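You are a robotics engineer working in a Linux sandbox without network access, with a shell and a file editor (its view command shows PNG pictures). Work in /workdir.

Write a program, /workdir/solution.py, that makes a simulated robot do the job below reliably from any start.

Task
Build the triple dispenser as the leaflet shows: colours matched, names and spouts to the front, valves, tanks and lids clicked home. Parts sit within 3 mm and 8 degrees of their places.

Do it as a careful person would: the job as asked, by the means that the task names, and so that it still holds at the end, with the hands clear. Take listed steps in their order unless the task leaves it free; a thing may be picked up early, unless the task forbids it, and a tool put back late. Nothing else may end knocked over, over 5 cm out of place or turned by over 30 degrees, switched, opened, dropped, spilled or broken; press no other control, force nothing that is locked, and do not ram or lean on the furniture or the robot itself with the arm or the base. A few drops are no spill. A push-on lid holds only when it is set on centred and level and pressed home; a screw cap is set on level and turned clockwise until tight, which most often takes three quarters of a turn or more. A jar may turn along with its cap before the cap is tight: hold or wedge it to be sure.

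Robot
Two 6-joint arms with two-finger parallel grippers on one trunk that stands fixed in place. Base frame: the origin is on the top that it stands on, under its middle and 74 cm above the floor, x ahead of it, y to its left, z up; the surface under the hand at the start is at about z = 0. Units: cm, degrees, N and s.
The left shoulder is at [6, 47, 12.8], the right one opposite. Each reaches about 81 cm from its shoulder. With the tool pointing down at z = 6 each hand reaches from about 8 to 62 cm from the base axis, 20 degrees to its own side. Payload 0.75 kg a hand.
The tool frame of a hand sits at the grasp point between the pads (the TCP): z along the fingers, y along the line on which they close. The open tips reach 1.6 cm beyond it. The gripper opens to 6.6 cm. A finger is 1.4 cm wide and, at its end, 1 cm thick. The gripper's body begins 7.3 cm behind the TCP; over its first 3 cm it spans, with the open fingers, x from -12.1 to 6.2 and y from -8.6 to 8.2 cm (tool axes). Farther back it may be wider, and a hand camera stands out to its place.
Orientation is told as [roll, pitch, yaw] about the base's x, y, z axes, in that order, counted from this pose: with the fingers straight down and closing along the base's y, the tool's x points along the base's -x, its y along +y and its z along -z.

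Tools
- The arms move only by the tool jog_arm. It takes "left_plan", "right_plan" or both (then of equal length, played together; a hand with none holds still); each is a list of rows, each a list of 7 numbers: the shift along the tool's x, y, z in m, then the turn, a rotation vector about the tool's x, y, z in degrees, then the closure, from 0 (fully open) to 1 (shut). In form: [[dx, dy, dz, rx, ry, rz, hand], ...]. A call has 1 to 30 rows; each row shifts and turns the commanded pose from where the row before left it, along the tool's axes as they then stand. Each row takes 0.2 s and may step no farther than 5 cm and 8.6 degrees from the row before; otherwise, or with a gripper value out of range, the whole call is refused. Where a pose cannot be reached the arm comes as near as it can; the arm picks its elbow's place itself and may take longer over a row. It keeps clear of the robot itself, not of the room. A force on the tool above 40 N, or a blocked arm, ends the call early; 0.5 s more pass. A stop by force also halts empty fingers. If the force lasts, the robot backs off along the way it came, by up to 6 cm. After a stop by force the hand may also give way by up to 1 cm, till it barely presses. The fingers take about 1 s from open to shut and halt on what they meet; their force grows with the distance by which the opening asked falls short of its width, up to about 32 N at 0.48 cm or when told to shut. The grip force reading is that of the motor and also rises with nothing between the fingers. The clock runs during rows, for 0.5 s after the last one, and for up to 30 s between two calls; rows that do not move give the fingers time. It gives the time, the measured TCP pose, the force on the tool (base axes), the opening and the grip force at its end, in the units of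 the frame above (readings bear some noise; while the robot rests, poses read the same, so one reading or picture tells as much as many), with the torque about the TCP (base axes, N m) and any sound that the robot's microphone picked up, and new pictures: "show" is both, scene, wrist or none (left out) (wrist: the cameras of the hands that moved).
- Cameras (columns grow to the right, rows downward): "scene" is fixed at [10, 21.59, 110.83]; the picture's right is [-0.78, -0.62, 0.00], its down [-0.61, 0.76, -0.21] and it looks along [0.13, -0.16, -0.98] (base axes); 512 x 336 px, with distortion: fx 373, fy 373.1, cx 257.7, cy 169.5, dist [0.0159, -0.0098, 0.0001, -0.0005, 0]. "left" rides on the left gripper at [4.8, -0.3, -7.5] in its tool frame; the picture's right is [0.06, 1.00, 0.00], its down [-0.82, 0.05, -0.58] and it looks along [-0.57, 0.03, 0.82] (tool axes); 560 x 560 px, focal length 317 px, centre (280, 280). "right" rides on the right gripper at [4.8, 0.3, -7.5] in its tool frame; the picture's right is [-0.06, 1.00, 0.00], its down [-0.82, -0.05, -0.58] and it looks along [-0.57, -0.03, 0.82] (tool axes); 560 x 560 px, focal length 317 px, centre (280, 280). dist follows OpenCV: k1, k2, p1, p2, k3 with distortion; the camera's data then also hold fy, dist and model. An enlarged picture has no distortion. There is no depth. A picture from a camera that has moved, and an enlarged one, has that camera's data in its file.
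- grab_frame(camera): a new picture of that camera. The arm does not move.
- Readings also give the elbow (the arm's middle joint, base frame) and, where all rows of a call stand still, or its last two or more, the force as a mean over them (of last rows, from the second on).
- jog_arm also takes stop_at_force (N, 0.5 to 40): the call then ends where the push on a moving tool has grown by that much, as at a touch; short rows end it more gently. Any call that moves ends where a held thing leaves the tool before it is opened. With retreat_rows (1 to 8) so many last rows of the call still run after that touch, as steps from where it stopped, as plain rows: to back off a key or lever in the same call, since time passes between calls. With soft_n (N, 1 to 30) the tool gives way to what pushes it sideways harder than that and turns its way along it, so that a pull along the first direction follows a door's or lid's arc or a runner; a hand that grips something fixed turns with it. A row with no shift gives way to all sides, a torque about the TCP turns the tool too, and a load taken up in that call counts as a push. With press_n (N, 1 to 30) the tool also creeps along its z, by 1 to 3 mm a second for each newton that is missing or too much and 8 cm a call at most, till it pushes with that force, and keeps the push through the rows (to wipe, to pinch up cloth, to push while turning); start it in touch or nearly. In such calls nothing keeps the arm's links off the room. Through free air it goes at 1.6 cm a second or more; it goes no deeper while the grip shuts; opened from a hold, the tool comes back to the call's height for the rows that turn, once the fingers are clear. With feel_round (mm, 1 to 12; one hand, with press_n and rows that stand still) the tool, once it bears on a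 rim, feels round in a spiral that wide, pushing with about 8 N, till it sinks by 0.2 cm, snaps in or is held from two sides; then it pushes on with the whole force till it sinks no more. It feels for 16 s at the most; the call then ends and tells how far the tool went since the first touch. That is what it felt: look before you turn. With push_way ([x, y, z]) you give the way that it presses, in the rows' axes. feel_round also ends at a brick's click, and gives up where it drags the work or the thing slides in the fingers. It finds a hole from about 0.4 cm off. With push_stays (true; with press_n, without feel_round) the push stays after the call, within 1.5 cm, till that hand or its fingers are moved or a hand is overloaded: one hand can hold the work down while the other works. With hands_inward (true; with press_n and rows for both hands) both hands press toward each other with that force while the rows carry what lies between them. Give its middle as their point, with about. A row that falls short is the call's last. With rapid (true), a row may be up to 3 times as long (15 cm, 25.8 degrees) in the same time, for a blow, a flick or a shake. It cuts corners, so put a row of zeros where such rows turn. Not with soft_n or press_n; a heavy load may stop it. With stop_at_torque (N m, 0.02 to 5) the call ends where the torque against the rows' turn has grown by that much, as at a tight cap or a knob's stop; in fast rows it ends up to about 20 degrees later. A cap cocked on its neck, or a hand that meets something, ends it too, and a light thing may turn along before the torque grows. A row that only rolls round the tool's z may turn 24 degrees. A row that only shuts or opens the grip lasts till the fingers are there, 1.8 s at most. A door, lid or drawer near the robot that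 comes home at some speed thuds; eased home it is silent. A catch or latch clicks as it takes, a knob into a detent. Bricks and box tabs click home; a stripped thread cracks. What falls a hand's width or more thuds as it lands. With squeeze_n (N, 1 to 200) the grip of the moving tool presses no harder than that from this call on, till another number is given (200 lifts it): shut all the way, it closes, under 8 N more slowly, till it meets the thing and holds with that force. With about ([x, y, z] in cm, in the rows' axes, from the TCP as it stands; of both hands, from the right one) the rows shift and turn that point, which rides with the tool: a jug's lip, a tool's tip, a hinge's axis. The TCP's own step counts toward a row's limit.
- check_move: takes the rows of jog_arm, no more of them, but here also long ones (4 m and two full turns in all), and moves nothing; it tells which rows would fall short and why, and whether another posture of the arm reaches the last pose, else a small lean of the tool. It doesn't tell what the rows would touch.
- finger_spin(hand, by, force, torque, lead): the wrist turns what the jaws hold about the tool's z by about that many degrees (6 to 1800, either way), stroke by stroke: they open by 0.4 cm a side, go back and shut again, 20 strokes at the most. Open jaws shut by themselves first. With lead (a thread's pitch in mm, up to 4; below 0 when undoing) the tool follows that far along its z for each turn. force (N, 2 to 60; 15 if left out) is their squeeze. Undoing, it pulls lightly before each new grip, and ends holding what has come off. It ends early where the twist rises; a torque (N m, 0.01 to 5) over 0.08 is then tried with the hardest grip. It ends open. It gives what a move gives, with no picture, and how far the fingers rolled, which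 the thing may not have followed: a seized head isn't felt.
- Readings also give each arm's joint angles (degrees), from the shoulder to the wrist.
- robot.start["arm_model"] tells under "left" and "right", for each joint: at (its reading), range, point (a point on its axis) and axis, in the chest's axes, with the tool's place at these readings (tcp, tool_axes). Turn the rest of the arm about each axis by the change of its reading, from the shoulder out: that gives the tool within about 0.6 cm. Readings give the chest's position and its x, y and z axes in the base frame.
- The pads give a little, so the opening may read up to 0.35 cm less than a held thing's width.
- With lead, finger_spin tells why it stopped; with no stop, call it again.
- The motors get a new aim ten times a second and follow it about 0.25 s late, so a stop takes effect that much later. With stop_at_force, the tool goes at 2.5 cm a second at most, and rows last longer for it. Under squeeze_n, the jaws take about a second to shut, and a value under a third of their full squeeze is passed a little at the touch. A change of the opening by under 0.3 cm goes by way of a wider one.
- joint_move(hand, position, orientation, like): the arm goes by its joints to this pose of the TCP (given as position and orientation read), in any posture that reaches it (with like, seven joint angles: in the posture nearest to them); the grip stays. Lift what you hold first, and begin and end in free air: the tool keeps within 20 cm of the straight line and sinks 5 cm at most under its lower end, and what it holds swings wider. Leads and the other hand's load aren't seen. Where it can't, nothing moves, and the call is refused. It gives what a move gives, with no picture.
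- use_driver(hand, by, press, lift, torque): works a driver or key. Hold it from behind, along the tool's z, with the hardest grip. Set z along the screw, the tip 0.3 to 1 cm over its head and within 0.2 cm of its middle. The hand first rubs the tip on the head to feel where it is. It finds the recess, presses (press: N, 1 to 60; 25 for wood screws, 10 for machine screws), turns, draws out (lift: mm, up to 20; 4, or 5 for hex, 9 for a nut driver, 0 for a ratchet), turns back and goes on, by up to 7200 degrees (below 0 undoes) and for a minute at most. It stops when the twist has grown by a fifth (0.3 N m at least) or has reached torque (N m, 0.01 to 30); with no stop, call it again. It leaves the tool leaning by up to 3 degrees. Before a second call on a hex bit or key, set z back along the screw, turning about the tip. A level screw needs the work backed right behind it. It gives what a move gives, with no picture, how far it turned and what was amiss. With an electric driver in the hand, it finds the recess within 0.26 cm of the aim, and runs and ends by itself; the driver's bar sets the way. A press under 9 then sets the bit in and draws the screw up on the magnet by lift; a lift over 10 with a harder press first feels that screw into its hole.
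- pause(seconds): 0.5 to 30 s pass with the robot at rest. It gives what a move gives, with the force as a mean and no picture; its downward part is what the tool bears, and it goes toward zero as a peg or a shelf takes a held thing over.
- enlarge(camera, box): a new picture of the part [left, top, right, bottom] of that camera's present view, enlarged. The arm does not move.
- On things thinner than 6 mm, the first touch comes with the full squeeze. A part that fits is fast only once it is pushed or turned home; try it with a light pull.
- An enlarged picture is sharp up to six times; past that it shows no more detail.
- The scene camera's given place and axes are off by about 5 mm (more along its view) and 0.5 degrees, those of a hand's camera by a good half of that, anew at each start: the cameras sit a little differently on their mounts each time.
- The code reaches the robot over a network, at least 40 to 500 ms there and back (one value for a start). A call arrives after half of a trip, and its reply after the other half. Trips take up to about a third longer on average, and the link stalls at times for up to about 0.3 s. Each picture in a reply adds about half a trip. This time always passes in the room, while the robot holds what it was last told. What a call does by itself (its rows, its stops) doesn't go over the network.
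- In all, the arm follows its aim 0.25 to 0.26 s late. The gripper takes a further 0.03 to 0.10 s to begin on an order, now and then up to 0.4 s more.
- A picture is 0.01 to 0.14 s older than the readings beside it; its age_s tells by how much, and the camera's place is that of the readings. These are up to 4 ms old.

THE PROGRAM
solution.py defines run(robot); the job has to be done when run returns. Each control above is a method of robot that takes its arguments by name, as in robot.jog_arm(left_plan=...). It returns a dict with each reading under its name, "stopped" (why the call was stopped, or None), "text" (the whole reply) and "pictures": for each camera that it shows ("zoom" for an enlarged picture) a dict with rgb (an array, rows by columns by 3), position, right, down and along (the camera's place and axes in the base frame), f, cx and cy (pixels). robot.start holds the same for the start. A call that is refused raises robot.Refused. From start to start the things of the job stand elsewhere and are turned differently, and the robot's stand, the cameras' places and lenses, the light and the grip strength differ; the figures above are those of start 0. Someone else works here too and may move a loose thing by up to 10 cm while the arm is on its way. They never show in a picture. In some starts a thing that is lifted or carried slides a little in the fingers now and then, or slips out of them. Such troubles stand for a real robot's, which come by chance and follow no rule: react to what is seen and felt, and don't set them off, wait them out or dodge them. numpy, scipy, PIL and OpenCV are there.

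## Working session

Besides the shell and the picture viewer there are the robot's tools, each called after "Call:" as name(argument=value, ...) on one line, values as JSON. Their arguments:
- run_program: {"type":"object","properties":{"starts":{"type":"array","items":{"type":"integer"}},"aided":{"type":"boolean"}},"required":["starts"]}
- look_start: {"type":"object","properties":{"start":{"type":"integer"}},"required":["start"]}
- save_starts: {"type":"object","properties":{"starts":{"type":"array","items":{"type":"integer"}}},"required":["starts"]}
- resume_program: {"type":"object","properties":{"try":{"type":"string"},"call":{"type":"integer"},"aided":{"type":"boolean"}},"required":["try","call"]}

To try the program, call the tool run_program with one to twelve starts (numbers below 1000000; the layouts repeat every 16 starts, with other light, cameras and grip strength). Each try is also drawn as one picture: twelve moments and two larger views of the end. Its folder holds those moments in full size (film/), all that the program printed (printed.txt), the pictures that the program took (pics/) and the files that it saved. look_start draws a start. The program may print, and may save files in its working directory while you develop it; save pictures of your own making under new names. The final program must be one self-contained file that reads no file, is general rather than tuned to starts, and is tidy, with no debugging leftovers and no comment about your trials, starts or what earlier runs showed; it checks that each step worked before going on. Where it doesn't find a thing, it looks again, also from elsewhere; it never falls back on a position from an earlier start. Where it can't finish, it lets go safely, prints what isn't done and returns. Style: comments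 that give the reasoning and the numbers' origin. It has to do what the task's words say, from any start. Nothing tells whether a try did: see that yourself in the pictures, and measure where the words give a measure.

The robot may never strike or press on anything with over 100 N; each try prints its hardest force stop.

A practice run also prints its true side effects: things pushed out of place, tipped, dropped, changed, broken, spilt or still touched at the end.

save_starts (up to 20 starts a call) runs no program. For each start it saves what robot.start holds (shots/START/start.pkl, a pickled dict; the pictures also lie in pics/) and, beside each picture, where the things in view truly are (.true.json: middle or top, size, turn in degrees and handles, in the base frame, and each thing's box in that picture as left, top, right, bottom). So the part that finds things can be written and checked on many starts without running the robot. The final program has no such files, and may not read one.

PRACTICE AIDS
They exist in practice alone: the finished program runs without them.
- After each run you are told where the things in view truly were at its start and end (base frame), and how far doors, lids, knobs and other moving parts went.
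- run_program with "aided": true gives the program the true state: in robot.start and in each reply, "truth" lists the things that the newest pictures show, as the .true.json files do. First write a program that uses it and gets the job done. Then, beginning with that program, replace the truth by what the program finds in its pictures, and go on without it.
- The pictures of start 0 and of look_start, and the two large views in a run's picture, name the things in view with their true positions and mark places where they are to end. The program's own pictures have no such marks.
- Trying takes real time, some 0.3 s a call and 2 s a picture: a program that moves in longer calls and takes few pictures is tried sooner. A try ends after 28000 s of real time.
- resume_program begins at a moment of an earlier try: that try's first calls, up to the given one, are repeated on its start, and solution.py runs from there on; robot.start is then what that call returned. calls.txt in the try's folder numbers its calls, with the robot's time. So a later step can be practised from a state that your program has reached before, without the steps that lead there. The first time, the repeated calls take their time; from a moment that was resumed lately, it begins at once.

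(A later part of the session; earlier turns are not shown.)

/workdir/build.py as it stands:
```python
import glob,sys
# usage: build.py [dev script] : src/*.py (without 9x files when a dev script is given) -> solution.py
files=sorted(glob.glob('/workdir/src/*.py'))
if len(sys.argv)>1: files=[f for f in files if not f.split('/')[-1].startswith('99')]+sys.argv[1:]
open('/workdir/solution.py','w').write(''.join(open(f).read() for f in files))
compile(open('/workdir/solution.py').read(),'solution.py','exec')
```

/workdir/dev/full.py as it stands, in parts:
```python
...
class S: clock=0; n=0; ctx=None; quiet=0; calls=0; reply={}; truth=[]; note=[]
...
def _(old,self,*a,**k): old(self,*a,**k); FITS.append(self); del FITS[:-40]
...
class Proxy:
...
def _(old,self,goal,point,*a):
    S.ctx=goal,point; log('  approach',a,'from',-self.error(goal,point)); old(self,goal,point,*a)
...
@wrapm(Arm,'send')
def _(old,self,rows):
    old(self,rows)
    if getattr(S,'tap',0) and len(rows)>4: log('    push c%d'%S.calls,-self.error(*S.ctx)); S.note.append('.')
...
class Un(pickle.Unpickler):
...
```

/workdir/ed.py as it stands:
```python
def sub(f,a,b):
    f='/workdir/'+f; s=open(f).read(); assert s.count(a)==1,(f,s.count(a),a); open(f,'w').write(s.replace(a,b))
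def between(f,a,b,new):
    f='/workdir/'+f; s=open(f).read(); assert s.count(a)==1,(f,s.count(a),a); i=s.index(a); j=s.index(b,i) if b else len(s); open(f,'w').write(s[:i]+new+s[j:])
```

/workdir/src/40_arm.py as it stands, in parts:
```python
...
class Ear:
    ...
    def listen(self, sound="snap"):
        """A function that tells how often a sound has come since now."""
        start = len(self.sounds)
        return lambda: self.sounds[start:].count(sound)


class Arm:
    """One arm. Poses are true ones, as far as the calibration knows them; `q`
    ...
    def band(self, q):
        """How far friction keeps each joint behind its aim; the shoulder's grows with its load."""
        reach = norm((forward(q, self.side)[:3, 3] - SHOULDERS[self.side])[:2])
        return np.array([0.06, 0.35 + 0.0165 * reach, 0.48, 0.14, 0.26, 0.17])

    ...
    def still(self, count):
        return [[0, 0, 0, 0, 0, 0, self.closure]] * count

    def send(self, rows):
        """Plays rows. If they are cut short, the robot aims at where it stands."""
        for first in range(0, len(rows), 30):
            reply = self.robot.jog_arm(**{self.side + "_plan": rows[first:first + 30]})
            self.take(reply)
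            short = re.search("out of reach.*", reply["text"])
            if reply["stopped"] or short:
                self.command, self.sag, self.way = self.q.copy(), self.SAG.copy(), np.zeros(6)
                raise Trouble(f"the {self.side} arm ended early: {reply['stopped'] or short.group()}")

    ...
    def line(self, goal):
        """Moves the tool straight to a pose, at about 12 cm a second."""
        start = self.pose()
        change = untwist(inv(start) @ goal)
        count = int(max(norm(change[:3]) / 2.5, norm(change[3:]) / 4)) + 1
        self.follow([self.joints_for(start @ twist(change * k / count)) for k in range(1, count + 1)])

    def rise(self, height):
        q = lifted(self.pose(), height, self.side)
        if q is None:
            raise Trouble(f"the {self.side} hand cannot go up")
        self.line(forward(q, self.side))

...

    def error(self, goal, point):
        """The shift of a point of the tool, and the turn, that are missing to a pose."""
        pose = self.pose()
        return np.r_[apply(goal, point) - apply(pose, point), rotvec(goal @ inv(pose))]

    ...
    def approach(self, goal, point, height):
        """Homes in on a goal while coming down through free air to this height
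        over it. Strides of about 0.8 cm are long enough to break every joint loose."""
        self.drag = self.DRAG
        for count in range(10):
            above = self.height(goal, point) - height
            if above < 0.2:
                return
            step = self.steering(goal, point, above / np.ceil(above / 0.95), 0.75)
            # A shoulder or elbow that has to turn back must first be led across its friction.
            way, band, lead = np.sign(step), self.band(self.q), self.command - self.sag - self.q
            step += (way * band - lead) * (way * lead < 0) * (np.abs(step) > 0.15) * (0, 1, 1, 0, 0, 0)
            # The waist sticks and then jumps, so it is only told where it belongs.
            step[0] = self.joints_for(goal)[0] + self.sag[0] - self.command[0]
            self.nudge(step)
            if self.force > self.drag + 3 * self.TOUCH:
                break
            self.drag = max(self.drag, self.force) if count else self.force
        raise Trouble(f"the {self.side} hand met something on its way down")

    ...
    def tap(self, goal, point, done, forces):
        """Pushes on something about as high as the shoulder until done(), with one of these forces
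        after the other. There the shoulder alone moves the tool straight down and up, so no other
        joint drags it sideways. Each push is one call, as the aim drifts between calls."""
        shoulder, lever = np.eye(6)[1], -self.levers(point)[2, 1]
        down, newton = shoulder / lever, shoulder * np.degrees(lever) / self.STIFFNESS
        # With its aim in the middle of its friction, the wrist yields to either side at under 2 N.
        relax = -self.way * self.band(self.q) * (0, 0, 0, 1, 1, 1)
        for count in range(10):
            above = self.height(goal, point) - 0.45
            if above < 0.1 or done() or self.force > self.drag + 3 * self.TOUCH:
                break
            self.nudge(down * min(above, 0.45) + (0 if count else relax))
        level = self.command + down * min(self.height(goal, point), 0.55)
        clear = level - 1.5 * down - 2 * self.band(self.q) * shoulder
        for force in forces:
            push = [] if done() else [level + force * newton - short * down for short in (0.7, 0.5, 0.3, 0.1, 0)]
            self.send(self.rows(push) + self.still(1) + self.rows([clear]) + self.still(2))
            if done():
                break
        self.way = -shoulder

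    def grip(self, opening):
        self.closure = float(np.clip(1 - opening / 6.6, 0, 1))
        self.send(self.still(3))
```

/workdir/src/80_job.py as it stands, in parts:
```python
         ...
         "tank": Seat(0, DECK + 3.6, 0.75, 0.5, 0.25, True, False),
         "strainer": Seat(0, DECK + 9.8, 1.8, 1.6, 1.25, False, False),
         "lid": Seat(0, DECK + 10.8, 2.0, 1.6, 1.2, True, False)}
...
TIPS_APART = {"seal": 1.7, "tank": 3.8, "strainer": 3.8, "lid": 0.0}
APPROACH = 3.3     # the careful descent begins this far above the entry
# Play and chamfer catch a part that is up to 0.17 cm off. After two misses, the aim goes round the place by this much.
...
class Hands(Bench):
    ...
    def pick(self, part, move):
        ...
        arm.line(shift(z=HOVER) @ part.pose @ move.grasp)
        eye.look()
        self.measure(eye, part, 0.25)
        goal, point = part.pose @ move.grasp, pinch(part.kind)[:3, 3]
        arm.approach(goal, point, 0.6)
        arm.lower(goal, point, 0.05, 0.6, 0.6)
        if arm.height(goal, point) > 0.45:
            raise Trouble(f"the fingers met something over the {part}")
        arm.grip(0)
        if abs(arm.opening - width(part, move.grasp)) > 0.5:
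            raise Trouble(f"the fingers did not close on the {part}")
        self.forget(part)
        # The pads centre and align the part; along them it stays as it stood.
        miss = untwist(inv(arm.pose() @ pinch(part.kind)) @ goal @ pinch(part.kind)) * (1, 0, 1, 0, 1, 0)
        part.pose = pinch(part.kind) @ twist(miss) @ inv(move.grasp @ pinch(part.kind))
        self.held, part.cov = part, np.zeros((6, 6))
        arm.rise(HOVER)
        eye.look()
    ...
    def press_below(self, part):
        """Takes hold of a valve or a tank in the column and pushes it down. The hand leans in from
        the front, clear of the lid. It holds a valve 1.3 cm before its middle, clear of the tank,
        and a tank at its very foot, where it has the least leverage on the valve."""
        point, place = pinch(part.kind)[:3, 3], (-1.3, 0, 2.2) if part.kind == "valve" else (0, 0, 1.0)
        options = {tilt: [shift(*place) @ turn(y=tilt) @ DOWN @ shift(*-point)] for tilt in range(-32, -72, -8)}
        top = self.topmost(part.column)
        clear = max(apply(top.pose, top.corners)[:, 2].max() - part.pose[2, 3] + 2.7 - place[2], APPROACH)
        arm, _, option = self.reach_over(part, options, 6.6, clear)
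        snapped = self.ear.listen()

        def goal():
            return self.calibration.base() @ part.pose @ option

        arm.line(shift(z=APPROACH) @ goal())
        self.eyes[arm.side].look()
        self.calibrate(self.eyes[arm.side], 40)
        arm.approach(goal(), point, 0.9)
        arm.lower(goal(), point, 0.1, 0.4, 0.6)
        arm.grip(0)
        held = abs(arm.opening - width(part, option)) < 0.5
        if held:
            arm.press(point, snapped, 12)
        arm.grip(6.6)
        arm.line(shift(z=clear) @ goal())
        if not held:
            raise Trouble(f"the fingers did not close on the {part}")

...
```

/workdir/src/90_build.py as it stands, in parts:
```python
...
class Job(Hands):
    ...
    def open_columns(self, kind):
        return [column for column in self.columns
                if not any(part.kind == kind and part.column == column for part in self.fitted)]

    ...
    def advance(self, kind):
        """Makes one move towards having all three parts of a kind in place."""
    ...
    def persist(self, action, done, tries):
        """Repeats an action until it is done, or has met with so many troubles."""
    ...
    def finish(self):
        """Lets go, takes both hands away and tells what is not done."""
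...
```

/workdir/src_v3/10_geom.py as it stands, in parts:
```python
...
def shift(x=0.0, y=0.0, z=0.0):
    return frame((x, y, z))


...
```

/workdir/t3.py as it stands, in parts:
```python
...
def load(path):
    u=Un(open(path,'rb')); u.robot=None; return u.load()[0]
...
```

```bash
cd /workdir && cat > e.py <<'E'
from ed import *
A='src/40_arm.py'
between(A,'''            # A shoulder or elbow that has to turn back''','''            # The waist sticks''','''            step += self.slack(step)
''')
sub(A,'''    def error(self, goal, point):''','''    def slack(self, step):
        """What a shoulder or elbow that has to turn back for a step needs first to get across its friction."""
        way, lead = np.sign(step) * (np.abs(step) > 0.15) * (0, 1, 1, 0, 0, 0), self.command - self.sag - self.q
        return (way * self.band(self.q) - lead) * (way * lead < 0)

    def error(self, goal, point):''')
sub(A,'''(0 if count else relax))''','''(0 if count else relax + self.slack(shoulder)))''')
sub(A,'''    def send(self, rows):''','''    def send(self, rows, **options):''')
sub(A,'''rows[first:first + 30]})''','''rows[first:first + 30]}, **options)''')
sub(A,'''    def grip(self, opening):
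''','''    def grip(self, opening, squeeze=200):
''')
sub(A,'''        self.send(self.still(3))''','''        self.send(self.still(3), squeeze_n=squeeze)''')
J='src/80_job.py'
sub(J,'''        arm.line(shift(z=clear) @ goal())
''','''        arm.rise(clear)
''')
sub(J,'''        arm.grip(0)
        held =''','''        arm.grip(0, SOFT_GRIP)
        held =''')
sub(J,'''APPROACH = 3.3 ''','''SOFT_GRIP = 6      # N; with that, fingers that close off the middle cannot lever a column far
APPROACH = 3.3 ''')
sub(J,"1.8, 1.6, 1.25,","1.8, 1.65, 1.4,")
sub('dev/full.py','''def _(old,self,rows):
    old(self,rows)''','''def _(old,self,rows,**k):
    old(self,rows,**k)''')
E
python3 e.py && cat > dev/e41.py <<'E'

def run(robot):
    global SOFT_GRIP
    u=Un(open(open('/workdir/resume.txt').read().strip(),'rb')); u.robot=Proxy(robot); job,S.calls=u.load(); job.pops=job.ear.listen('pop')
    secure=Job.secure; Job.secure=lambda s,c:None; Job.settle=lambda s,p:None
    job.persist(lambda: job.advance('tank'), lambda: not job.open_columns('tank'), 8)
    print('before',job.ear.sounds)
    Job.secure=secure
    og=Arm.grip; op=Arm.press
    def grip(s,*a): og(s,*a); S.note.append('g%.1f'%s.opening)
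    Arm.grip=grip
    for part,sq in zip([p for p in job.fitted if p.kind=='tank'],(3,6,6)):
        SOFT_GRIP=sq; S.note=[]; c=S.calls; job.press_below(part); print(part,sq,S.note,S.calls-c)
        if job.pops():
            S.note=[]; job.press_below([p for p in job.fitted if p.column==part.column][1]); print('  valve',S.note); job.pops=job.ear.listen('pop')
    job.doubts={}; SOFT_GRIP=6
    for kind in ('strainer','lid'): job.persist(lambda: job.advance(kind), lambda: not job.open_columns(kind), 8)
    print('; '.join(S.lines))
    for part in [p for p in job.fitted if p.kind=='tank']:
        S.note=[]; c=S.calls; job.press_below(part); print(part,S.note,S.calls-c); part.failures.clear()
        S.lines=['']; job.secure(part.column); print(S.lines)
    job.finish()
E
cat dev/full.py dev/e41.py > dev/x.py; python3 build.py dev/x.py; grep SNAPSHOT runs/041_start124/detail.txt; echo /workdir/runs/041_start124/state_tank.pkl > resume.txt
```

```text
SNAPSHOT plate 48
SNAPSHOT valve 129
SNAPSHOT seal 234
SNAPSHOT tank 322
SNAPSHOT strainer 486
SNAPSHOT lid 575
```

Call:
resume_program(try="041_start124", call=322, aided=true)

```text
start 124: the program ran to its end; ended at 1249 s after 454 calls; force stops 0; side effects: none; picture: runs/042_start124/film.png
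truly, at the start (base frame, cm): name plate middle [17.5, 3.0, 1.2], turned -28.0 degrees; rubber seal middle [25.0, 48.5, 0.5], turned 35.0 degrees; strainer middle [50.3, 24.6, 1.5], turned -146.0 degrees; name plate middle [54.1, -11.5, 1.2], turned -109.0 degrees; rubber seal middle [43.5, 23.2, 0.5], turned -110.0 degrees; strainer middle [45.4, 1.8, 1.5], turned -66.0 degrees; name plate middle [23.6, -10.6, 1.2], turned -144.0 degrees; rubber seal middle [21.0, 21.3, 0.5], turned -178.0 degrees; strainer middle [35.2, -21.1, 1.5], turned -72.0 degrees; dosing valve middle [21.7, 37.0, 2.6], turned -4.0 degrees; dispenser tank middle [57.3, 36.3, 4.0], turned -86.0 degrees; tank lid middle [50.7, -29.9, 1.2], turned -25.0 degrees; dosing valve middle [30.9, 30.5, 2.6], turned -103.0 degrees; dispenser tank middle [54.4, 47.3, 4.0], turned -63.0 degrees; tank lid middle [31.9, -9.7, 1.2], turned -67.0 degrees; dosing valve middle [30.3, 39.6, 2.6], turned -79.0 degrees
truly, at the end (base frame, cm): name plate middle [27.3, 18.6, 1.8], turned -90.0 degrees; name plate middle [27.3, 10.0, 1.8], turned -90.0 degrees; name plate middle [27.3, 1.5, 1.8], turned -90.0 degrees; dosing valve middle [35.2, 18.5, 5.4], turned -90.0 degrees; dispenser tank middle [36.5, 18.5, 10.4], turned -140.0 degrees; tank lid middle [36.5, 18.5, 14.8], turned 83.0 degrees; dosing valve middle [35.2, 10.0, 5.4], turned -90.0 degrees; dispenser tank middle [36.5, 10.0, 10.4], turned -125.0 degrees; tank lid middle [36.5, 10.0, 14.8], turned -108.0 degrees; dosing valve middle [35.2, 1.5, 5.4], turned -90.0 degrees; dispenser tank middle [36.5, 1.5, 10.4], turned -162.0 degrees; tank lid middle [36.5, 1.5, 14.9], turned -122.0 degrees
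before ['snap', 'snap', 'snap']
green tank 3 ['PINCHt', 'g4.8', 'snap', 'g6.5'] 14
blue tank 6 ['PINCHt', 'g4.7', 'snap', 'g6.6'] 13
orange tank 6 ['PINCHt', 'pop', 'g4.7', 'snap', 'g6.6'] 13
  valve ['PINCHv', 'g4.6', 'g6.6']
g.tan l0; b.tan l0; o.tan l-8 sought; str l0 g4.5 g6.6; str r-16 g4.6 g6.6; str r-40 g4.5 g6.6; o.lid r-16 g5.3 g6.6 | TOPl . snap .; b.lid r0 relay g5.3 g6.6; b.lid l0 g5.3 g6.6 | TOPl snap .; g.lid l-24 g5.3 g6.6 | TOPl snap, pop . PINCHv snap g4.6 g6.6
green tank ['PINCHt', 'g4.8', 'pop', 'g6.6'] 25
[' | PINCHv snap g4.6 g6.6']
blue tank ['PINCHt', 'pop', 'g4.7', 'snap', 'pop', 'g6.6'] 24
[' | PINCHv g4.6 snap g6.6']
orange tank ['PINCHt', 'g4.7', 'snap', 'g6.6'] 14
['']
The dispenser is built.
```

```bash
cd /workdir && python3 build.py dev/full.py
```

```text
(no output)
```

Call:
run_program(starts=[125,126,127,128,129,130,131,132,133,134], aided=true)

```text
start 125: the program ran to its end; ended at 1171 s after 662 calls; force stops 0; side effects: none; picture: runs/043_start125/film.png
truly, at the start (base frame, cm): name plate middle [43.3, 13.6, 1.2], turned -69.0 degrees; rubber seal middle [53.4, -2.1, 0.5], turned -44.0 degrees; strainer middle [48.5, -9.3, 1.5], turned 121.0 degrees; name plate middle [56.3, -18.7, 1.2], turned 40.0 degrees; rubber seal middle [48.9, 22.4, 0.5], turned -58.0 degrees; strainer middle [53.0, -34.3, 1.5], turned -77.0 degrees; name plate middle [47.0, -26.5, 1.2], turned 141.0 degrees; rubber seal middle [53.0, 28.5, 0.5], turned 157.0 degrees; strainer middle [46.0, 3.6, 1.5], turned 178.0 degrees; dosing valve middle [23.9, 47.5, 2.6], turned -80.0 degrees; dispenser tank middle [40.8, 42.3, 4.0], turned -4.0 degrees; tank lid middle [27.4, -18.0, 1.2], turned 84.0 degrees; dosing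 valve middle [32.2, 31.1, 2.6], turned -66.0 degrees; dispenser tank middle [51.3, 48.7, 4.0], turned 9.0 degrees; tank lid middle [39.8, -10.7, 1.2], turned -81.0 degrees; dosing valve middle [17.7, 28.5, 2.6], turned -62.0 degrees
truly, at the end (base frame, cm): name plate middle [27.3, 18.5, 1.8], turned -90.0 degrees; rubber seal middle [36.5, 1.5, 6.9], turned -22.0 degrees; name plate middle [27.3, 10.0, 1.8], turned -90.0 degrees; name plate middle [27.3, 1.8, 2.2], turned -90.0 degrees; strainer middle [36.5, 18.5, 14.1], turned 157.0 degrees; dosing valve middle [35.2, 18.5, 5.4], turned -90.0 degrees; dispenser tank middle [36.5, 18.5, 10.4], turned -44.0 degrees; tank lid middle [36.5, 18.5, 14.8], turned 105.0 degrees; dosing valve middle [35.2, 10.0, 5.4], turned -90.0 degrees; dispenser tank middle [36.5, 10.0, 10.4], turned -47.0 degrees; tank lid middle [36.5, 10.0, 14.8], turned -122.0 degrees; dosing valve middle [35.2, 1.5, 5.4], turned -90.0 degrees; dispenser tank middle [36.5, 1.5, 10.4], turned -108.0 degrees; tank lid middle [36.5, 1.5, 14.8], turned -36.0 degrees
base [36.15 10.18 -0.02  0.31] n 18 least 14 fronts? 0 t 101.0
The dispenser is built.
o.pla r0 x2 sought sought wedge1; b.pla l0 wedge0; g.pla r-8 relay; g.pla l0; b.val l0 snap; g.val l0 snap; o.val l0 snap; sea l0; sea l0; sea r-24 wedge1; b.tan l0 | TOPt snap .; g.tan l0 | TOPt snap, pop . PINCHv snap; o.tan l-8 | TOPt . . snap, pop . PINCHv snap; str l-8; str r-16; str r-40; o.lid r-16 | TOPl . snap .; g.lid r-40 | TOPl snap .; b.lid l-32 | TOPl . snap .
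owed 0 cpu 184

start 126: the program ran to its end; ended at 1226 s after 659 calls; force stops 0; side effects: none; picture: runs/043_start126/film.png
truly, at the start (base frame, cm): name plate middle [15.1, -24.1, 1.2], turned -147.0 degrees; rubber seal middle [40.6, 28.3, 0.5], turned -116.0 degrees; strainer middle [46.2, 16.9, 1.5], turned 22.0 degrees; name plate middle [42.3, -16.9, 1.2], turned 66.0 degrees; rubber seal middle [11.9, 35.0, 0.5], turned -78.0 degrees; strainer middle [57.7, -28.2, 1.5], turned -150.0 degrees; name plate middle [44.9, 2.1, 1.2], turned -71.0 degrees; rubber seal middle [58.1, 47.8, 0.5], turned 65.0 degrees; strainer middle [19.5, -5.0, 1.5], turned -97.0 degrees; dosing valve middle [25.8, 50.2, 2.6], turned -136.0 degrees; dispenser tank middle [42.0, 37.5, 4.0], turned -177.0 degrees; tank lid middle [43.5, -36.8, 1.2], turned 82.0 degrees; dosing valve middle [24.8, 27.8, 2.6], turned -59.0 degrees; dispenser tank middle [46.9, 47.7, 4.0], turned -87.0 degrees; tank lid middle [35.2, -13.8, 1.2], turned 34.0 degrees; dosing valve middle [30.8, 38.3, 2.6], turned -82.0 degrees
truly, at the end (base frame, cm): name plate middle [27.3, 18.5, 1.8], turned -90.0 degrees; name plate middle [27.3, 10.0, 1.8], turned -90.0 degrees; rubber seal middle [36.5, 1.5, 6.9], turned -178.0 degrees; name plate middle [27.3, 1.5, 1.8], turned -90.0 degrees; dosing valve middle [35.2, 18.5, 5.4], turned -90.0 degrees; dispenser tank middle [36.5, 18.5, 10.4], turned 164.0 degrees; tank lid middle [36.5, 18.5, 14.8], turned -176.0 degrees; dosing valve middle [35.2, 10.0, 5.4], turned -90.0 degrees; dispenser tank middle [36.5, 10.0, 10.4], turned -147.0 degrees; tank lid middle [36.5, 10.0, 14.8], turned 55.0 degrees; dosing valve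 middle [35.2, 1.5, 5.4], turned -90.0 degrees; dispenser tank middle [36.5, 1.5, 10.4], turned -155.0 degrees; tank lid middle [36.5, 1.5, 14.9], turned 119.0 degrees
base [37.01 10.22 -0.07  0.63] n 18 least 11 fronts? 0 t 108.2
Trying again: the green valve is not where it was.
The dispenser is built.
g.pla r16 wedge0; b.pla r-40 x2; o.pla l-16 x2; o.val l0 snap; b.val l0 snap; green valve l0 TROUBLE c201 ; g.val l0 snap; sea l0; sea l0; sea l24 wedge1; b.tan l0 | TOPt snap .; g.tan l0 | TOPt . snap .; o.tan l-8 | TOPt . snap, pop . PINCHv snap; str l0; str l8; str r-16 sought; o.lid r-16 | TOPl . snap .; b.lid r0 relay; b.lid l0 | TOPl snap .; g.lid l-32 | TOPl snap .
owed 0 cpu 184

start 127: the program ran to its end; ended at 1088 s after 722 calls; force stops 0; side effects: none; picture: runs/043_start127/film.png
truly, at the start (base frame, cm): name plate middle [44.7, 4.0, 1.2], turned 117.0 degrees; rubber seal middle [39.5, 3.3, 0.5], turned -15.0 degrees; strainer middle [12.9, 10.2, 1.5], turned -65.0 degrees; name plate middle [46.2, -26.2, 1.2], turned -56.0 degrees; rubber seal middle [43.2, 22.0, 0.5], turned 27.0 degrees; strainer middle [26.4, -26.0, 1.5], turned -171.0 degrees; name plate middle [57.2, -13.1, 1.2], turned 23.0 degrees; rubber seal middle [51.1, 44.5, 0.5], turned 177.0 degrees; strainer middle [19.8, -18.2, 1.5], turned 87.0 degrees; dosing valve middle [34.9, 56.4, 2.6], turned 133.0 degrees; dispenser tank middle [35.9, 41.4, 4.0], turned -92.0 degrees; tank lid middle [33.3, -23.3, 1.2], turned -90.0 degrees; dosing valve middle [12.9, 32.7, 2.6], turned -90.0 degrees; dispenser tank middle [47.9, 51.1, 4.0], turned -98.0 degrees; tank lid middle [40.9, -4.6, 1.2], turned -84.0 degrees; dosing valve middle [19.8, 47.3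, 2.6], turned -121.0 degrees
truly, at the end (base frame, cm): name plate middle [22.3, 23.5, 1.8], turned -90.0 degrees; name plate middle [22.3, 15.0, 1.8], turned -90.0 degrees; name plate middle [22.3, 6.5, 1.8], turned -90.0 degrees; rubber seal middle [31.5, 6.5, 6.9], turned -164.0 degrees; dosing valve middle [30.2, 23.5, 5.4], turned -90.0 degrees; dispenser tank middle [31.5, 23.5, 10.4], turned -112.0 degrees; tank lid middle [31.5, 23.5, 14.8], turned -3.0 degrees; dosing valve middle [30.2, 15.0, 5.4], turned -90.0 degrees; dispenser tank middle [31.5, 15.0, 10.4], turned -155.0 degrees; tank lid middle [31.5, 15.0, 14.8], turned -65.0 degrees; dosing valve middle [30.2, 6.5, 5.4], turned -90.0 degrees; dispenser tank middle [31.5, 6.5, 10.4], turned -129.0 degrees; tank lid middle [31.5, 6.5, 14.8], turned 44.0 degrees
base [31.92 14.77 -0.08  0.62] n 18 least 18 fronts? 0 t 85.2
Trying again: there is no room for the hand at the green valve.
The dispenser is built.
g.pla r-24 x2; b.pla l-8; o.pla r-16 relay; o.pla l0 x2; b.val l0 sought snap; o.val l16 snap; green valve l16 TROUBLE c240 ; g.val l24 snap; sea l0; sea l0 x2; sea l0; o.tan l0 | TOPt snap .; b.tan l0 | TOPt snap, pop . PINCHv snap; g.tan l0 | TOPt . snap .; str l0 sought; str l-32 sought; str r-24 sought; o.lid l-8 | TOPl snap .; g.lid l-16 | TOPl snap .; b.lid r0 relay; b.lid l0 | TOPl . snap, pop . PINCHv snap
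owed 0 cpu 197

start 128: the program ran to its end; ended at 1012 s after 673 calls; force stops 0; side effects: none; picture: runs/043_start128/film.png
truly, at the start (base frame, cm): name plate middle [15.7, -16.6, 1.2], turned 131.0 degrees; rubber seal middle [16.5, 18.6, 0.5], turned 110.0 degrees; strainer middle [23.8, 10.5, 1.5], turned 38.0 degrees; name plate middle [49.3, -20.2, 1.2], turned -143.0 degrees; strainer middle [49.9, -0.7, 1.5], turned -83.0 degrees; name plate middle [52.6, -6.6, 1.2], turned -10.0 degrees; rubber seal middle [32.6, 40.7, 0.5], turned -85.0 degrees; strainer middle [38.5, -18.6, 1.5], turned -115.0 degrees; dosing valve middle [31.1, 49.5, 2.6], turned 72.0 degrees; dispenser tank middle [40.4, 32.2, 4.0], turned -92.0 degrees; tank lid middle [38.9, -28.6, 1.2], turned 55.0 degrees; dosing valve middle [30.9, 30.4, 2.6], turned -95.0 degrees; dispenser tank middle [51.8, 42.2, 4.0], turned -171.0 degrees; tank lid middle [41.2, -9.5, 1.2], turned -82.0 degrees; dosing valve middle [40.6, 40.3, 2.6], turned -96.0 degrees; dispenser tank middle [47.1, 22.1, 4.0], turned -97.0 degrees
truly, at the end (base frame, cm): name plate middle [27.2, 18.5, 1.8], turned -90.0 degrees; name plate middle [27.3, 10.0, 1.8], turned -90.0 degrees; rubber seal middle [36.5, 1.5, 6.9], turned -95.0 degrees; name plate middle [27.3, 1.5, 1.8], turned -90.0 degrees; dosing valve middle [35.2, 18.5, 5.4], turned -90.0 degrees; dispenser tank middle [36.5, 18.5, 10.4], turned -117.0 degrees; tank lid middle [36.5, 18.5, 14.8], turned 154.0 degrees; dosing valve middle [35.2, 10.0, 5.4], turned -90.0 degrees; dispenser tank middle [36.5, 10.0, 10.4], turned 129.0 degrees; tank lid middle [36.5, 10.0, 14.8], turned -123.0 degrees; dosing valve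 middle [35.2, 1.5, 5.4], turned -90.0 degrees; dispenser tank middle [36.5, 1.5, 10.4], turned -139.0 degrees; tank lid middle [36.5, 1.5, 14.9], turned -100.0 degrees
base [36.33 10.18 -0.13  0.48] n 18 least 15 fronts? 2 t 88.8
The dispenser is built.
o.pla r-24; g.pla r-24; b.pla l-24 wedge0; g.val l0 snap; b.val l0 snap; b.tan l0 relay; o.val l0 snap; sea l0; sea l0; sea l-8; b.tan l0 | TOPt . snap, pop . PINCHv snap; g.tan l0 | TOPt snap .; o.tan l-8 | TOPt . snap .; str l0 sought; str l-24 sought; str r-16; o.lid r-16 x2 | TOPl . snap .; g.lid r-40 | TOPl snap .; b.lid r0 relay; b.lid l0 | TOPl snap, pop . PINCHv snap
owed 0 cpu 202

start 129: the program ran to its end; ended at 1074 s after 629 calls; force stops 0; side effects: none; picture: runs/043_start129/film.png
truly, at the start (base frame, cm): name plate middle [16.1, -18.5, 1.2], turned 119.0 degrees; rubber seal middle [39.6, 12.6, 0.5], turned 169.0 degrees; strainer middle [20.7, -26.2, 1.5], turned -81.0 degrees; name plate middle [11.8, -29.9, 1.2], turned -66.0 degrees; rubber seal middle [28.7, 42.5, 0.5], turned 70.0 degrees; strainer middle [44.3, -15.2, 1.5], turned -53.0 degrees; name plate middle [28.1, -16.0, 1.2], turned 112.0 degrees; rubber seal middle [44.1, 44.1, 0.5], turned 79.0 degrees; strainer middle [56.9, -20.2, 1.5], turned 43.0 degrees; dosing valve middle [26.4, 50.3, 2.6], turned 126.0 degrees; dispenser tank middle [40.8, 33.2, 4.0], turned -65.0 degrees; tank lid middle [46.6, -33.4, 1.2], turned -57.0 degrees; dosing valve middle [31.5, 24.4, 2.6], turned -70.0 degrees; dispenser tank middle [55.1, 39.7, 4.0], turned 177.0 degrees; tank lid middle [36.6, -16.0, 1.2], turned -91.0 degrees; dosing valve middle [21.9, 35.2, 2.6], turned -110.0 degrees
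truly, at the end (base frame, cm): name plate middle [22.2, 13.5, 1.8], turned -90.0 degrees; name plate middle [22.3, 5.0, 1.8], turned -90.0 degrees; strainer middle [31.6, 5.0, 14.1], turned -25.0 degrees; name plate middle [22.3, -3.5, 1.8], turned -90.0 degrees; rubber seal middle [31.5, -3.5, 6.9], turned 16.0 degrees; dosing valve middle [30.2, 13.5, 5.4], turned -90.0 degrees; dispenser tank middle [31.5, 13.5, 10.4], turned -111.0 degrees; tank lid middle [31.5, 13.5, 14.8], turned 42.0 degrees; dosing valve middle [30.2, 5.0, 5.4], turned -90.0 degrees; dispenser tank middle [31.5, 5.0, 10.4], turned 117.0 degrees; tank lid middle [31.5, 5.0, 14.8], turned -110.0 degrees; dosing valve middle [30.2, -3.5, 5.4], turned -90.0 degrees; dispenser tank middle [31.5, -3.5, 10.4], turned -114.0 degrees; tank lid middle [31.5, -3.5, 14.9], turned -37.0 degrees
base [31.54  4.92 -0.04 -0.17] n 18 least 17 fronts? 2 t 96.5
The dispenser is built.
g.pla r0; o.pla r0; b.pla r-24 x2 wedge1; g.val l0 snap; b.val l0 x2 snap; o.val l0 wedge1 snap; sea l0 x2 wedge1 pop snap; sea l0; sea l-8 wedge1; b.tan l0 | TOPt . . snap .; g.tan l0 | TOPt snap .; o.tan l-16 | TOPt snap .; str r0; str r-16; str r-40 pop | PINCHv snap; o.lid r0 | TOPl snap .; g.lid r-16 | TOPl snap .; b.lid r-40 | TOPl snap .
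owed 0 cpu 163

start 130: the program ran to its end; ended at 1053 s after 688 calls; force stops 0; side effects: none; picture: runs/043_start130/film.png
truly, at the start (base frame, cm): name plate middle [41.2, 0.3, 1.2], turned -171.0 degrees; rubber seal middle [59.2, 54.8, 0.5], turned 148.0 degrees; strainer middle [50.4, -15.4, 1.5], turned -110.0 degrees; name plate middle [16.5, -9.5, 1.2], turned 164.0 degrees; rubber seal middle [47.2, 29.0, 0.5], turned -23.0 degrees; strainer middle [44.7, -25.7, 1.5], turned -166.0 degrees; name plate middle [42.3, 5.5, 1.2], turned 2.0 degrees; rubber seal middle [47.2, 59.6, 0.5], turned 26.0 degrees; strainer middle [47.7, -7.2, 1.5], turned 91.0 degrees; dosing valve middle [26.6, 56.5, 2.6], turned -108.0 degrees; dispenser tank middle [33.9, 42.4, 4.0], turned -87.0 degrees; tank lid middle [25.7, -23.2, 1.2], turned -142.0 degrees; dosing valve middle [17.6, 32.9, 2.6], turned -79.0 degrees; dispenser tank middle [48.1, 44.2, 4.0], turned -105.0 degrees; tank lid middle [26.4, -5.5, 1.2], turned -80.0 degrees; dosing valve middle [21.9, 43.6, 2.6], turned -81.0 degrees
truly, at the end (base frame, cm): name plate middle [22.3, 23.5, 1.8], turned -90.0 degrees; name plate middle [22.3, 15.0, 1.8], turned -90.0 degrees; rubber seal middle [31.5, 23.6, 6.9], turned -23.0 degrees; name plate middle [22.2, 6.5, 1.8], turned -90.0 degrees; dosing valve middle [30.2, 23.5, 5.4], turned -90.0 degrees; dispenser tank middle [31.5, 23.5, 10.4], turned -110.0 degrees; tank lid middle [31.5, 23.5, 14.8], turned -61.0 degrees; dosing valve middle [30.2, 15.0, 5.4], turned -90.0 degrees; dispenser tank middle [31.5, 15.0, 10.4], turned -159.0 degrees; tank lid middle [31.5, 15.0, 14.8], turned -60.0 degrees; dosing valve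 middle [30.2, 6.5, 5.4], turned -90.0 degrees; dispenser tank middle [31.5, 6.5, 10.4], turned 176.0 degrees; tank lid middle [31.5, 6.5, 14.8], turned -101.0 degrees
base [31.74 15.31 -0.09  0.26] n 18 least 11 fronts? 1 t 88.0
The dispenser is built.
o.pla l0; g.pla l0 wedge0; b.pla l8 wedge0; b.val l0 snap; o.val l0 x2 snap; g.val l0 snap; sea l0 x2; sea l0 x2; sea l0 wedge1; b.tan l0 | TOPt snap .; g.tan l0 x2 | TOPt snap .; o.tan l0 sought | TOPt . snap .; str l-32 x2; str r-24; str r-40; g.lid l0 | TOPl snap .; o.lid l-24 | TOPl snap .; b.lid r0 relay; b.lid l0 | TOPl snap .
owed 0 cpu 194

start 131: the program ran to its end; ended at 1112 s after 716 calls; force stops 0; side effects: none; picture: runs/043_start131/film.png
truly, at the start (base frame, cm): name plate middle [25.9, -28.7, 1.2], turned 62.0 degrees; rubber seal middle [53.4, 49.4, 0.5], turned 150.0 degrees; strainer middle [20.1, 6.1, 1.5], turned -56.0 degrees; name plate middle [51.5, -9.8, 1.2], turned 132.0 degrees; rubber seal middle [37.2, 27.1, 0.5], turned 146.0 degrees; strainer middle [46.7, 18.3, 1.5], turned -60.0 degrees; name plate middle [51.8, -3.0, 1.2], turned -152.0 degrees; rubber seal middle [38.0, 34.9, 0.5], turned 89.0 degrees; strainer middle [56.8, -18.5, 1.5], turned 5.0 degrees; dosing valve middle [19.6, 38.5, 2.6], turned -64.0 degrees; dispenser tank middle [47.5, 38.3, 4.0], turned -104.0 degrees; tank lid middle [43.1, -30.0, 1.2], turned 62.0 degrees; dosing valve middle [28.7, 29.0, 2.6], turned -72.0 degrees; dispenser tank middle [34.8, 54.8, 4.0], turned -98.0 degrees; tank lid middle [43.9, -4.4, 1.2], turned -117.0 degrees; dosing valve middle [36.1, 41.7, 2.6], turned -74.0 degrees
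truly, at the end (base frame, cm): name plate middle [27.3, 18.5, 1.8], turned -90.0 degrees; name plate middle [27.3, 10.0, 1.8], turned -90.0 degrees; rubber seal middle [36.5, 10.0, 6.9], turned 136.0 degrees; name plate middle [27.3, 1.5, 1.8], turned -90.0 degrees; dosing valve middle [35.2, 18.5, 5.4], turned -90.0 degrees; dispenser tank middle [36.5, 18.5, 10.4], turned -137.0 degrees; tank lid middle [36.5, 18.5, 14.8], turned 162.0 degrees; dosing valve middle [35.2, 10.0, 5.4], turned -90.0 degrees; dispenser tank middle [36.5, 10.0, 10.4], turned 180.0 degrees; tank lid middle [36.5, 10.0, 14.8], turned -157.0 degrees; dosing valve middle [35.2, 1.5, 5.4], turned -90.0 degrees; dispenser tank middle [36.5, 1.5, 10.4], turned -160.0 degrees; tank lid middle [36.5, 1.5, 14.8], turned 117.0 degrees
base [36.89  9.81  0.04 -0.66] n 18 least 16 fronts? 0 t 92.7
Trying again: there is no room for the hand at the blue valve.
Trying again: there is no room for the hand at the seal.
The dispenser is built.
o.pla r-16 wedge0; b.pla r0 relay; b.pla l0; g.pla r-8 relay; g.pla l0; o.val l0 snap; g.val l0 snap; blue valve l0 TROUBLE c248 ; b.val l16 x2 snap; sea l0; sea l0; seal l0 TROUBLE c353 ; sea l-8; b.tan l0 x2 | TOPt snap .; g.tan l0 | TOPt . . snap .; o.tan l-8 | TOPt snap .; str l0; str l0; str r-16 sought; o.lid r-16 | TOPl snap .; g.lid r-40 | TOPl snap .; b.lid r0 relay; b.lid l0 | TOPl snap .
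owed 0 cpu 197

start 132: the program ran to its end; ended at 1276 s after 753 calls; force stops 0; side effects: none; picture: runs/043_start132/film.png
truly, at the start (base frame, cm): name plate middle [32.7, -19.8, 1.2], turned 107.0 degrees; rubber seal middle [33.3, 56.7, 0.5], turned 90.0 degrees; strainer middle [22.1, -27.9, 1.5], turned -103.0 degrees; name plate middle [19.8, -14.7, 1.2], turned -59.0 degrees; rubber seal middle [18.3, 8.4, 0.5], turned 143.0 degrees; strainer middle [53.4, -28.7, 1.5], turned -129.0 degrees; name plate middle [46.2, -7.8, 1.2], turned -81.0 degrees; rubber seal middle [44.7, 24.4, 0.5], turned -62.0 degrees; strainer middle [49.9, 8.5, 1.5], turned -125.0 degrees; dosing valve middle [22.1, 50.5, 2.6], turned -78.0 degrees; dispenser tank middle [42.4, 39.6, 4.0], turned -62.0 degrees; tank lid middle [40.8, -30.7, 1.2], turned 103.0 degrees; dosing valve middle [21.3, 26.7, 2.6], turned -96.0 degrees; dispenser tank middle [47.5, 51.0, 4.0], turned -162.0 degrees; tank lid middle [29.5, -11.2, 1.2], turned -14.0 degrees; dosing valve middle [29.7, 37.5, 2.6], turned -121.0 degrees
truly, at the end (base frame, cm): name plate middle [27.3, 18.5, 1.8], turned -90.0 degrees; name plate middle [27.3, 10.0, 1.8], turned -90.0 degrees; rubber seal middle [36.5, 1.5, 6.9], turned 164.0 degrees; name plate middle [27.3, 1.5, 1.8], turned -90.0 degrees; dosing valve middle [35.2, 18.5, 5.4], turned -90.0 degrees; dispenser tank middle [36.5, 18.5, 10.4], turned -83.0 degrees; tank lid middle [36.5, 18.5, 14.8], turned -160.0 degrees; dosing valve middle [35.2, 10.0, 5.4], turned -90.0 degrees; dispenser tank middle [36.5, 10.0, 10.4], turned 155.0 degrees; tank lid middle [36.5, 10.0, 14.8], turned -29.0 degrees; dosing valve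 middle [35.2, 1.5, 5.4], turned -90.0 degrees; dispenser tank middle [36.5, 1.5, 10.4], turned 51.0 degrees; tank lid middle [36.5, 1.5, 14.9], turned -112.0 degrees
base [36.73  9.56 -0.05 -0.53] n 18 least 13 fronts? 2 t 93.7
The dispenser is built.
o.pla r0; g.pla r-16; b.pla r-40 x2; b.val l0 snap; g.val l0 snap; o.val l0 snap; sea l0 pop | PINCHv pop PINCHv snap PINCHv pop snap PINCHv PINCHv snap; sea l0; sea l0; b.tan l0 | TOPt . snap .; g.tan l0 | TOPt snap, pop . PINCHv snap; o.tan l-8 | TOPt . snap .; str l-8; str r-16; str r-32 sought pop | PINCHv snap; o.lid r-16 | TOPl snap .; b.lid r0 relay; b.lid l0 x2 | TOPl snap .; g.lid l-24 | TOPl snap, pop . PINCHv snap
owed 0 cpu 181

start 133: the program ran to its end; ended at 1324 s after 686 calls; force stops 0; side effects: none; picture: runs/043_start133/film.png
truly, at the start (base frame, cm): name plate middle [14.1, -26.2, 1.2], turned -143.0 degrees; rubber seal middle [17.3, 15.7, 0.5], turned -140.0 degrees; strainer middle [17.5, -2.9, 1.5], turned -115.0 degrees; name plate middle [45.6, -29.7, 1.2], turned -103.0 degrees; rubber seal middle [50.7, 24.9, 0.5], turned -133.0 degrees; strainer middle [51.9, -5.5, 1.5], turned 165.0 degrees; name plate middle [54.3, -13.5, 1.2], turned 102.0 degrees; rubber seal middle [19.4, 24.3, 0.5], turned 120.0 degrees; strainer middle [60.3, -12.2, 1.5], turned -9.0 degrees; dosing valve middle [19.7, 40.0, 2.6], turned -124.0 degrees; dispenser tank middle [45.4, 39.6, 4.0], turned -64.0 degrees; tank lid middle [29.3, -22.6, 1.2], turned 87.0 degrees; dosing valve middle [30.4, 30.7, 2.6], turned -94.0 degrees; dispenser tank middle [51.0, 51.0, 4.0], turned -111.0 degrees; tank lid middle [32.2, -13.1, 1.2], turned -77.0 degrees; dosing valve middle [32.5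, 44.5, 2.6], turned 21.0 degrees
truly, at the end (base frame, cm): name plate middle [27.3, 18.5, 1.8], turned -90.0 degrees; name plate middle [27.3, 10.0, 1.8], turned -90.0 degrees; rubber seal middle [36.5, 1.5, 6.9], turned -93.0 degrees; name plate middle [27.3, 1.5, 1.8], turned -91.0 degrees; dosing valve middle [35.2, 18.5, 5.4], turned -90.0 degrees; dispenser tank middle [36.5, 18.5, 10.4], turned -98.0 degrees; tank lid middle [36.5, 18.5, 14.8], turned 167.0 degrees; dosing valve middle [35.2, 10.0, 5.4], turned -90.0 degrees; dispenser tank middle [36.5, 10.0, 10.4], turned 176.0 degrees; tank lid middle [36.5, 10.0, 14.8], turned -54.0 degrees; dosing valve middle [35.2, 1.5, 5.4], turned -90.0 degrees; dispenser tank middle [36.5, 1.5, 10.4], turned -130.0 degrees; tank lid middle [36.5, 1.5, 14.8], turned -42.0 degrees
base [36.15 10.05 -0.06  0.39] n 18 least 16 fronts? 0 t 112.0
The dispenser is built.
g.pla r-16; o.pla r-8 x2 wedge1; b.pla r0 relay; b.pla l0 sought; b.val l0 snap; g.val l0 snap; o.val l0 snap; sea l0; sea l0; sea l0; b.tan l0 sought | TOPt snap .; g.tan l0 | TOPt snap .; o.tan l-8 | TOPt . snap .; str l0; str r-16; str r-32; o.lid r-16 | TOPl . snap, pop . PINCHv snap; b.lid r0 relay; b.lid l0 | TOPl snap .; g.lid l-24 | TOPl snap, pop . PINCHv snap
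owed 0 cpu 195

start 134: the program ran to its end; ended at 291 s after 141 calls; force stops 0; side effects: none; picture: runs/043_start134/film.png
truly, at the start (base frame, cm): name plate middle [21.3, 1.8, 1.2], turned 176.0 degrees; rubber seal middle [21.4, -14.1, 0.5], turned 20.0 degrees; strainer middle [62.9, -25.3, 1.5], turned -171.0 degrees; name plate middle [14.0, -7.1, 1.2], turned -82.0 degrees; rubber seal middle [22.0, -3.5, 0.5], turned -147.0 degrees; strainer middle [44.5, 2.5, 1.5], turned -62.0 degrees; name plate middle [59.3, -17.5, 1.2], turned 41.0 degrees; rubber seal middle [44.2, 11.0, 0.5], turned 52.0 degrees; strainer middle [31.0, -25.8, 1.5], turned -126.0 degrees; dosing valve middle [34.2, 40.4, 2.6], turned -105.0 degrees; dispenser tank middle [39.7, 29.1, 4.0], turned -65.0 degrees; tank lid middle [37.9, -44.0, 1.2], turned 33.0 degrees; dosing valve middle [23.3, 19.3, 2.6], turned -84.0 degrees; dispenser tank middle [47.1, 38.1, 4.0], turned -124.0 degrees; tank lid middle [45.0, -14.1, 1.2], turned -109.0 degrees; dosing valve middle [26.4, 28.2, 2.6], turned -104.0 degrees
truly, at the end (base frame, cm): name plate middle [27.3, 8.5, 1.8], turned -90.0 degrees; strainer middle [62.9, -25.3, 1.5], turned -171.0 degrees; name plate middle [27.3, 0.0, 1.8], turned -90.0 degrees; rubber seal middle [22.0, -3.5, 0.5], turned -147.0 degrees; strainer middle [44.5, 2.5, 1.5], turned -62.0 degrees; name plate middle [27.3, -8.5, 1.8], turned -90.0 degrees; rubber seal middle [44.2, 11.0, 0.5], turned 52.0 degrees; strainer middle [31.0, -25.8, 1.5], turned -126.0 degrees; dosing valve middle [34.2, 40.4, 2.6], turned -105.0 degrees; dispenser tank middle [39.7, 29.1, 4.0], turned -65.0 degrees; tank lid middle [37.9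, -44.0, 1.2], turned 33.0 degrees; dosing valve middle [23.3, 19.3, 2.6], turned -84.0 degrees; dispenser tank middle [47.1, 38.1, 4.0], turned -124.0 degrees; tank lid middle [45.0, -14.1, 1.2], turned -109.0 degrees; dosing valve middle [26.4, 28.2, 2.6], turned -104.0 degrees; dispenser tank middle [41.3, 20.3, 4.0], turned 121.0 degrees
base [36.54  0.25 -0.06  0.37] n 18 least 17 fronts? 1 t 97.8
Trying again: the blue plate is not where it was.
Giving up: the left arm ended early: stopped in row 1 (left hand): the held thing left the tool; the commanded pose is now the measured one.
Not done: blue plate, blue valve, green valve, orange valve, blue seal, green seal, orange seal, blue tank, green tank, orange tank, blue strainer, green strainer, orange strainer, blue lid, green lid, orange lid.
o.pla r16 sought; blue plate l0 TROUBLE c87 ; g.pla l0; blue plate l0 TROUBLE c137 try sought
owed 0 cpu 68
```

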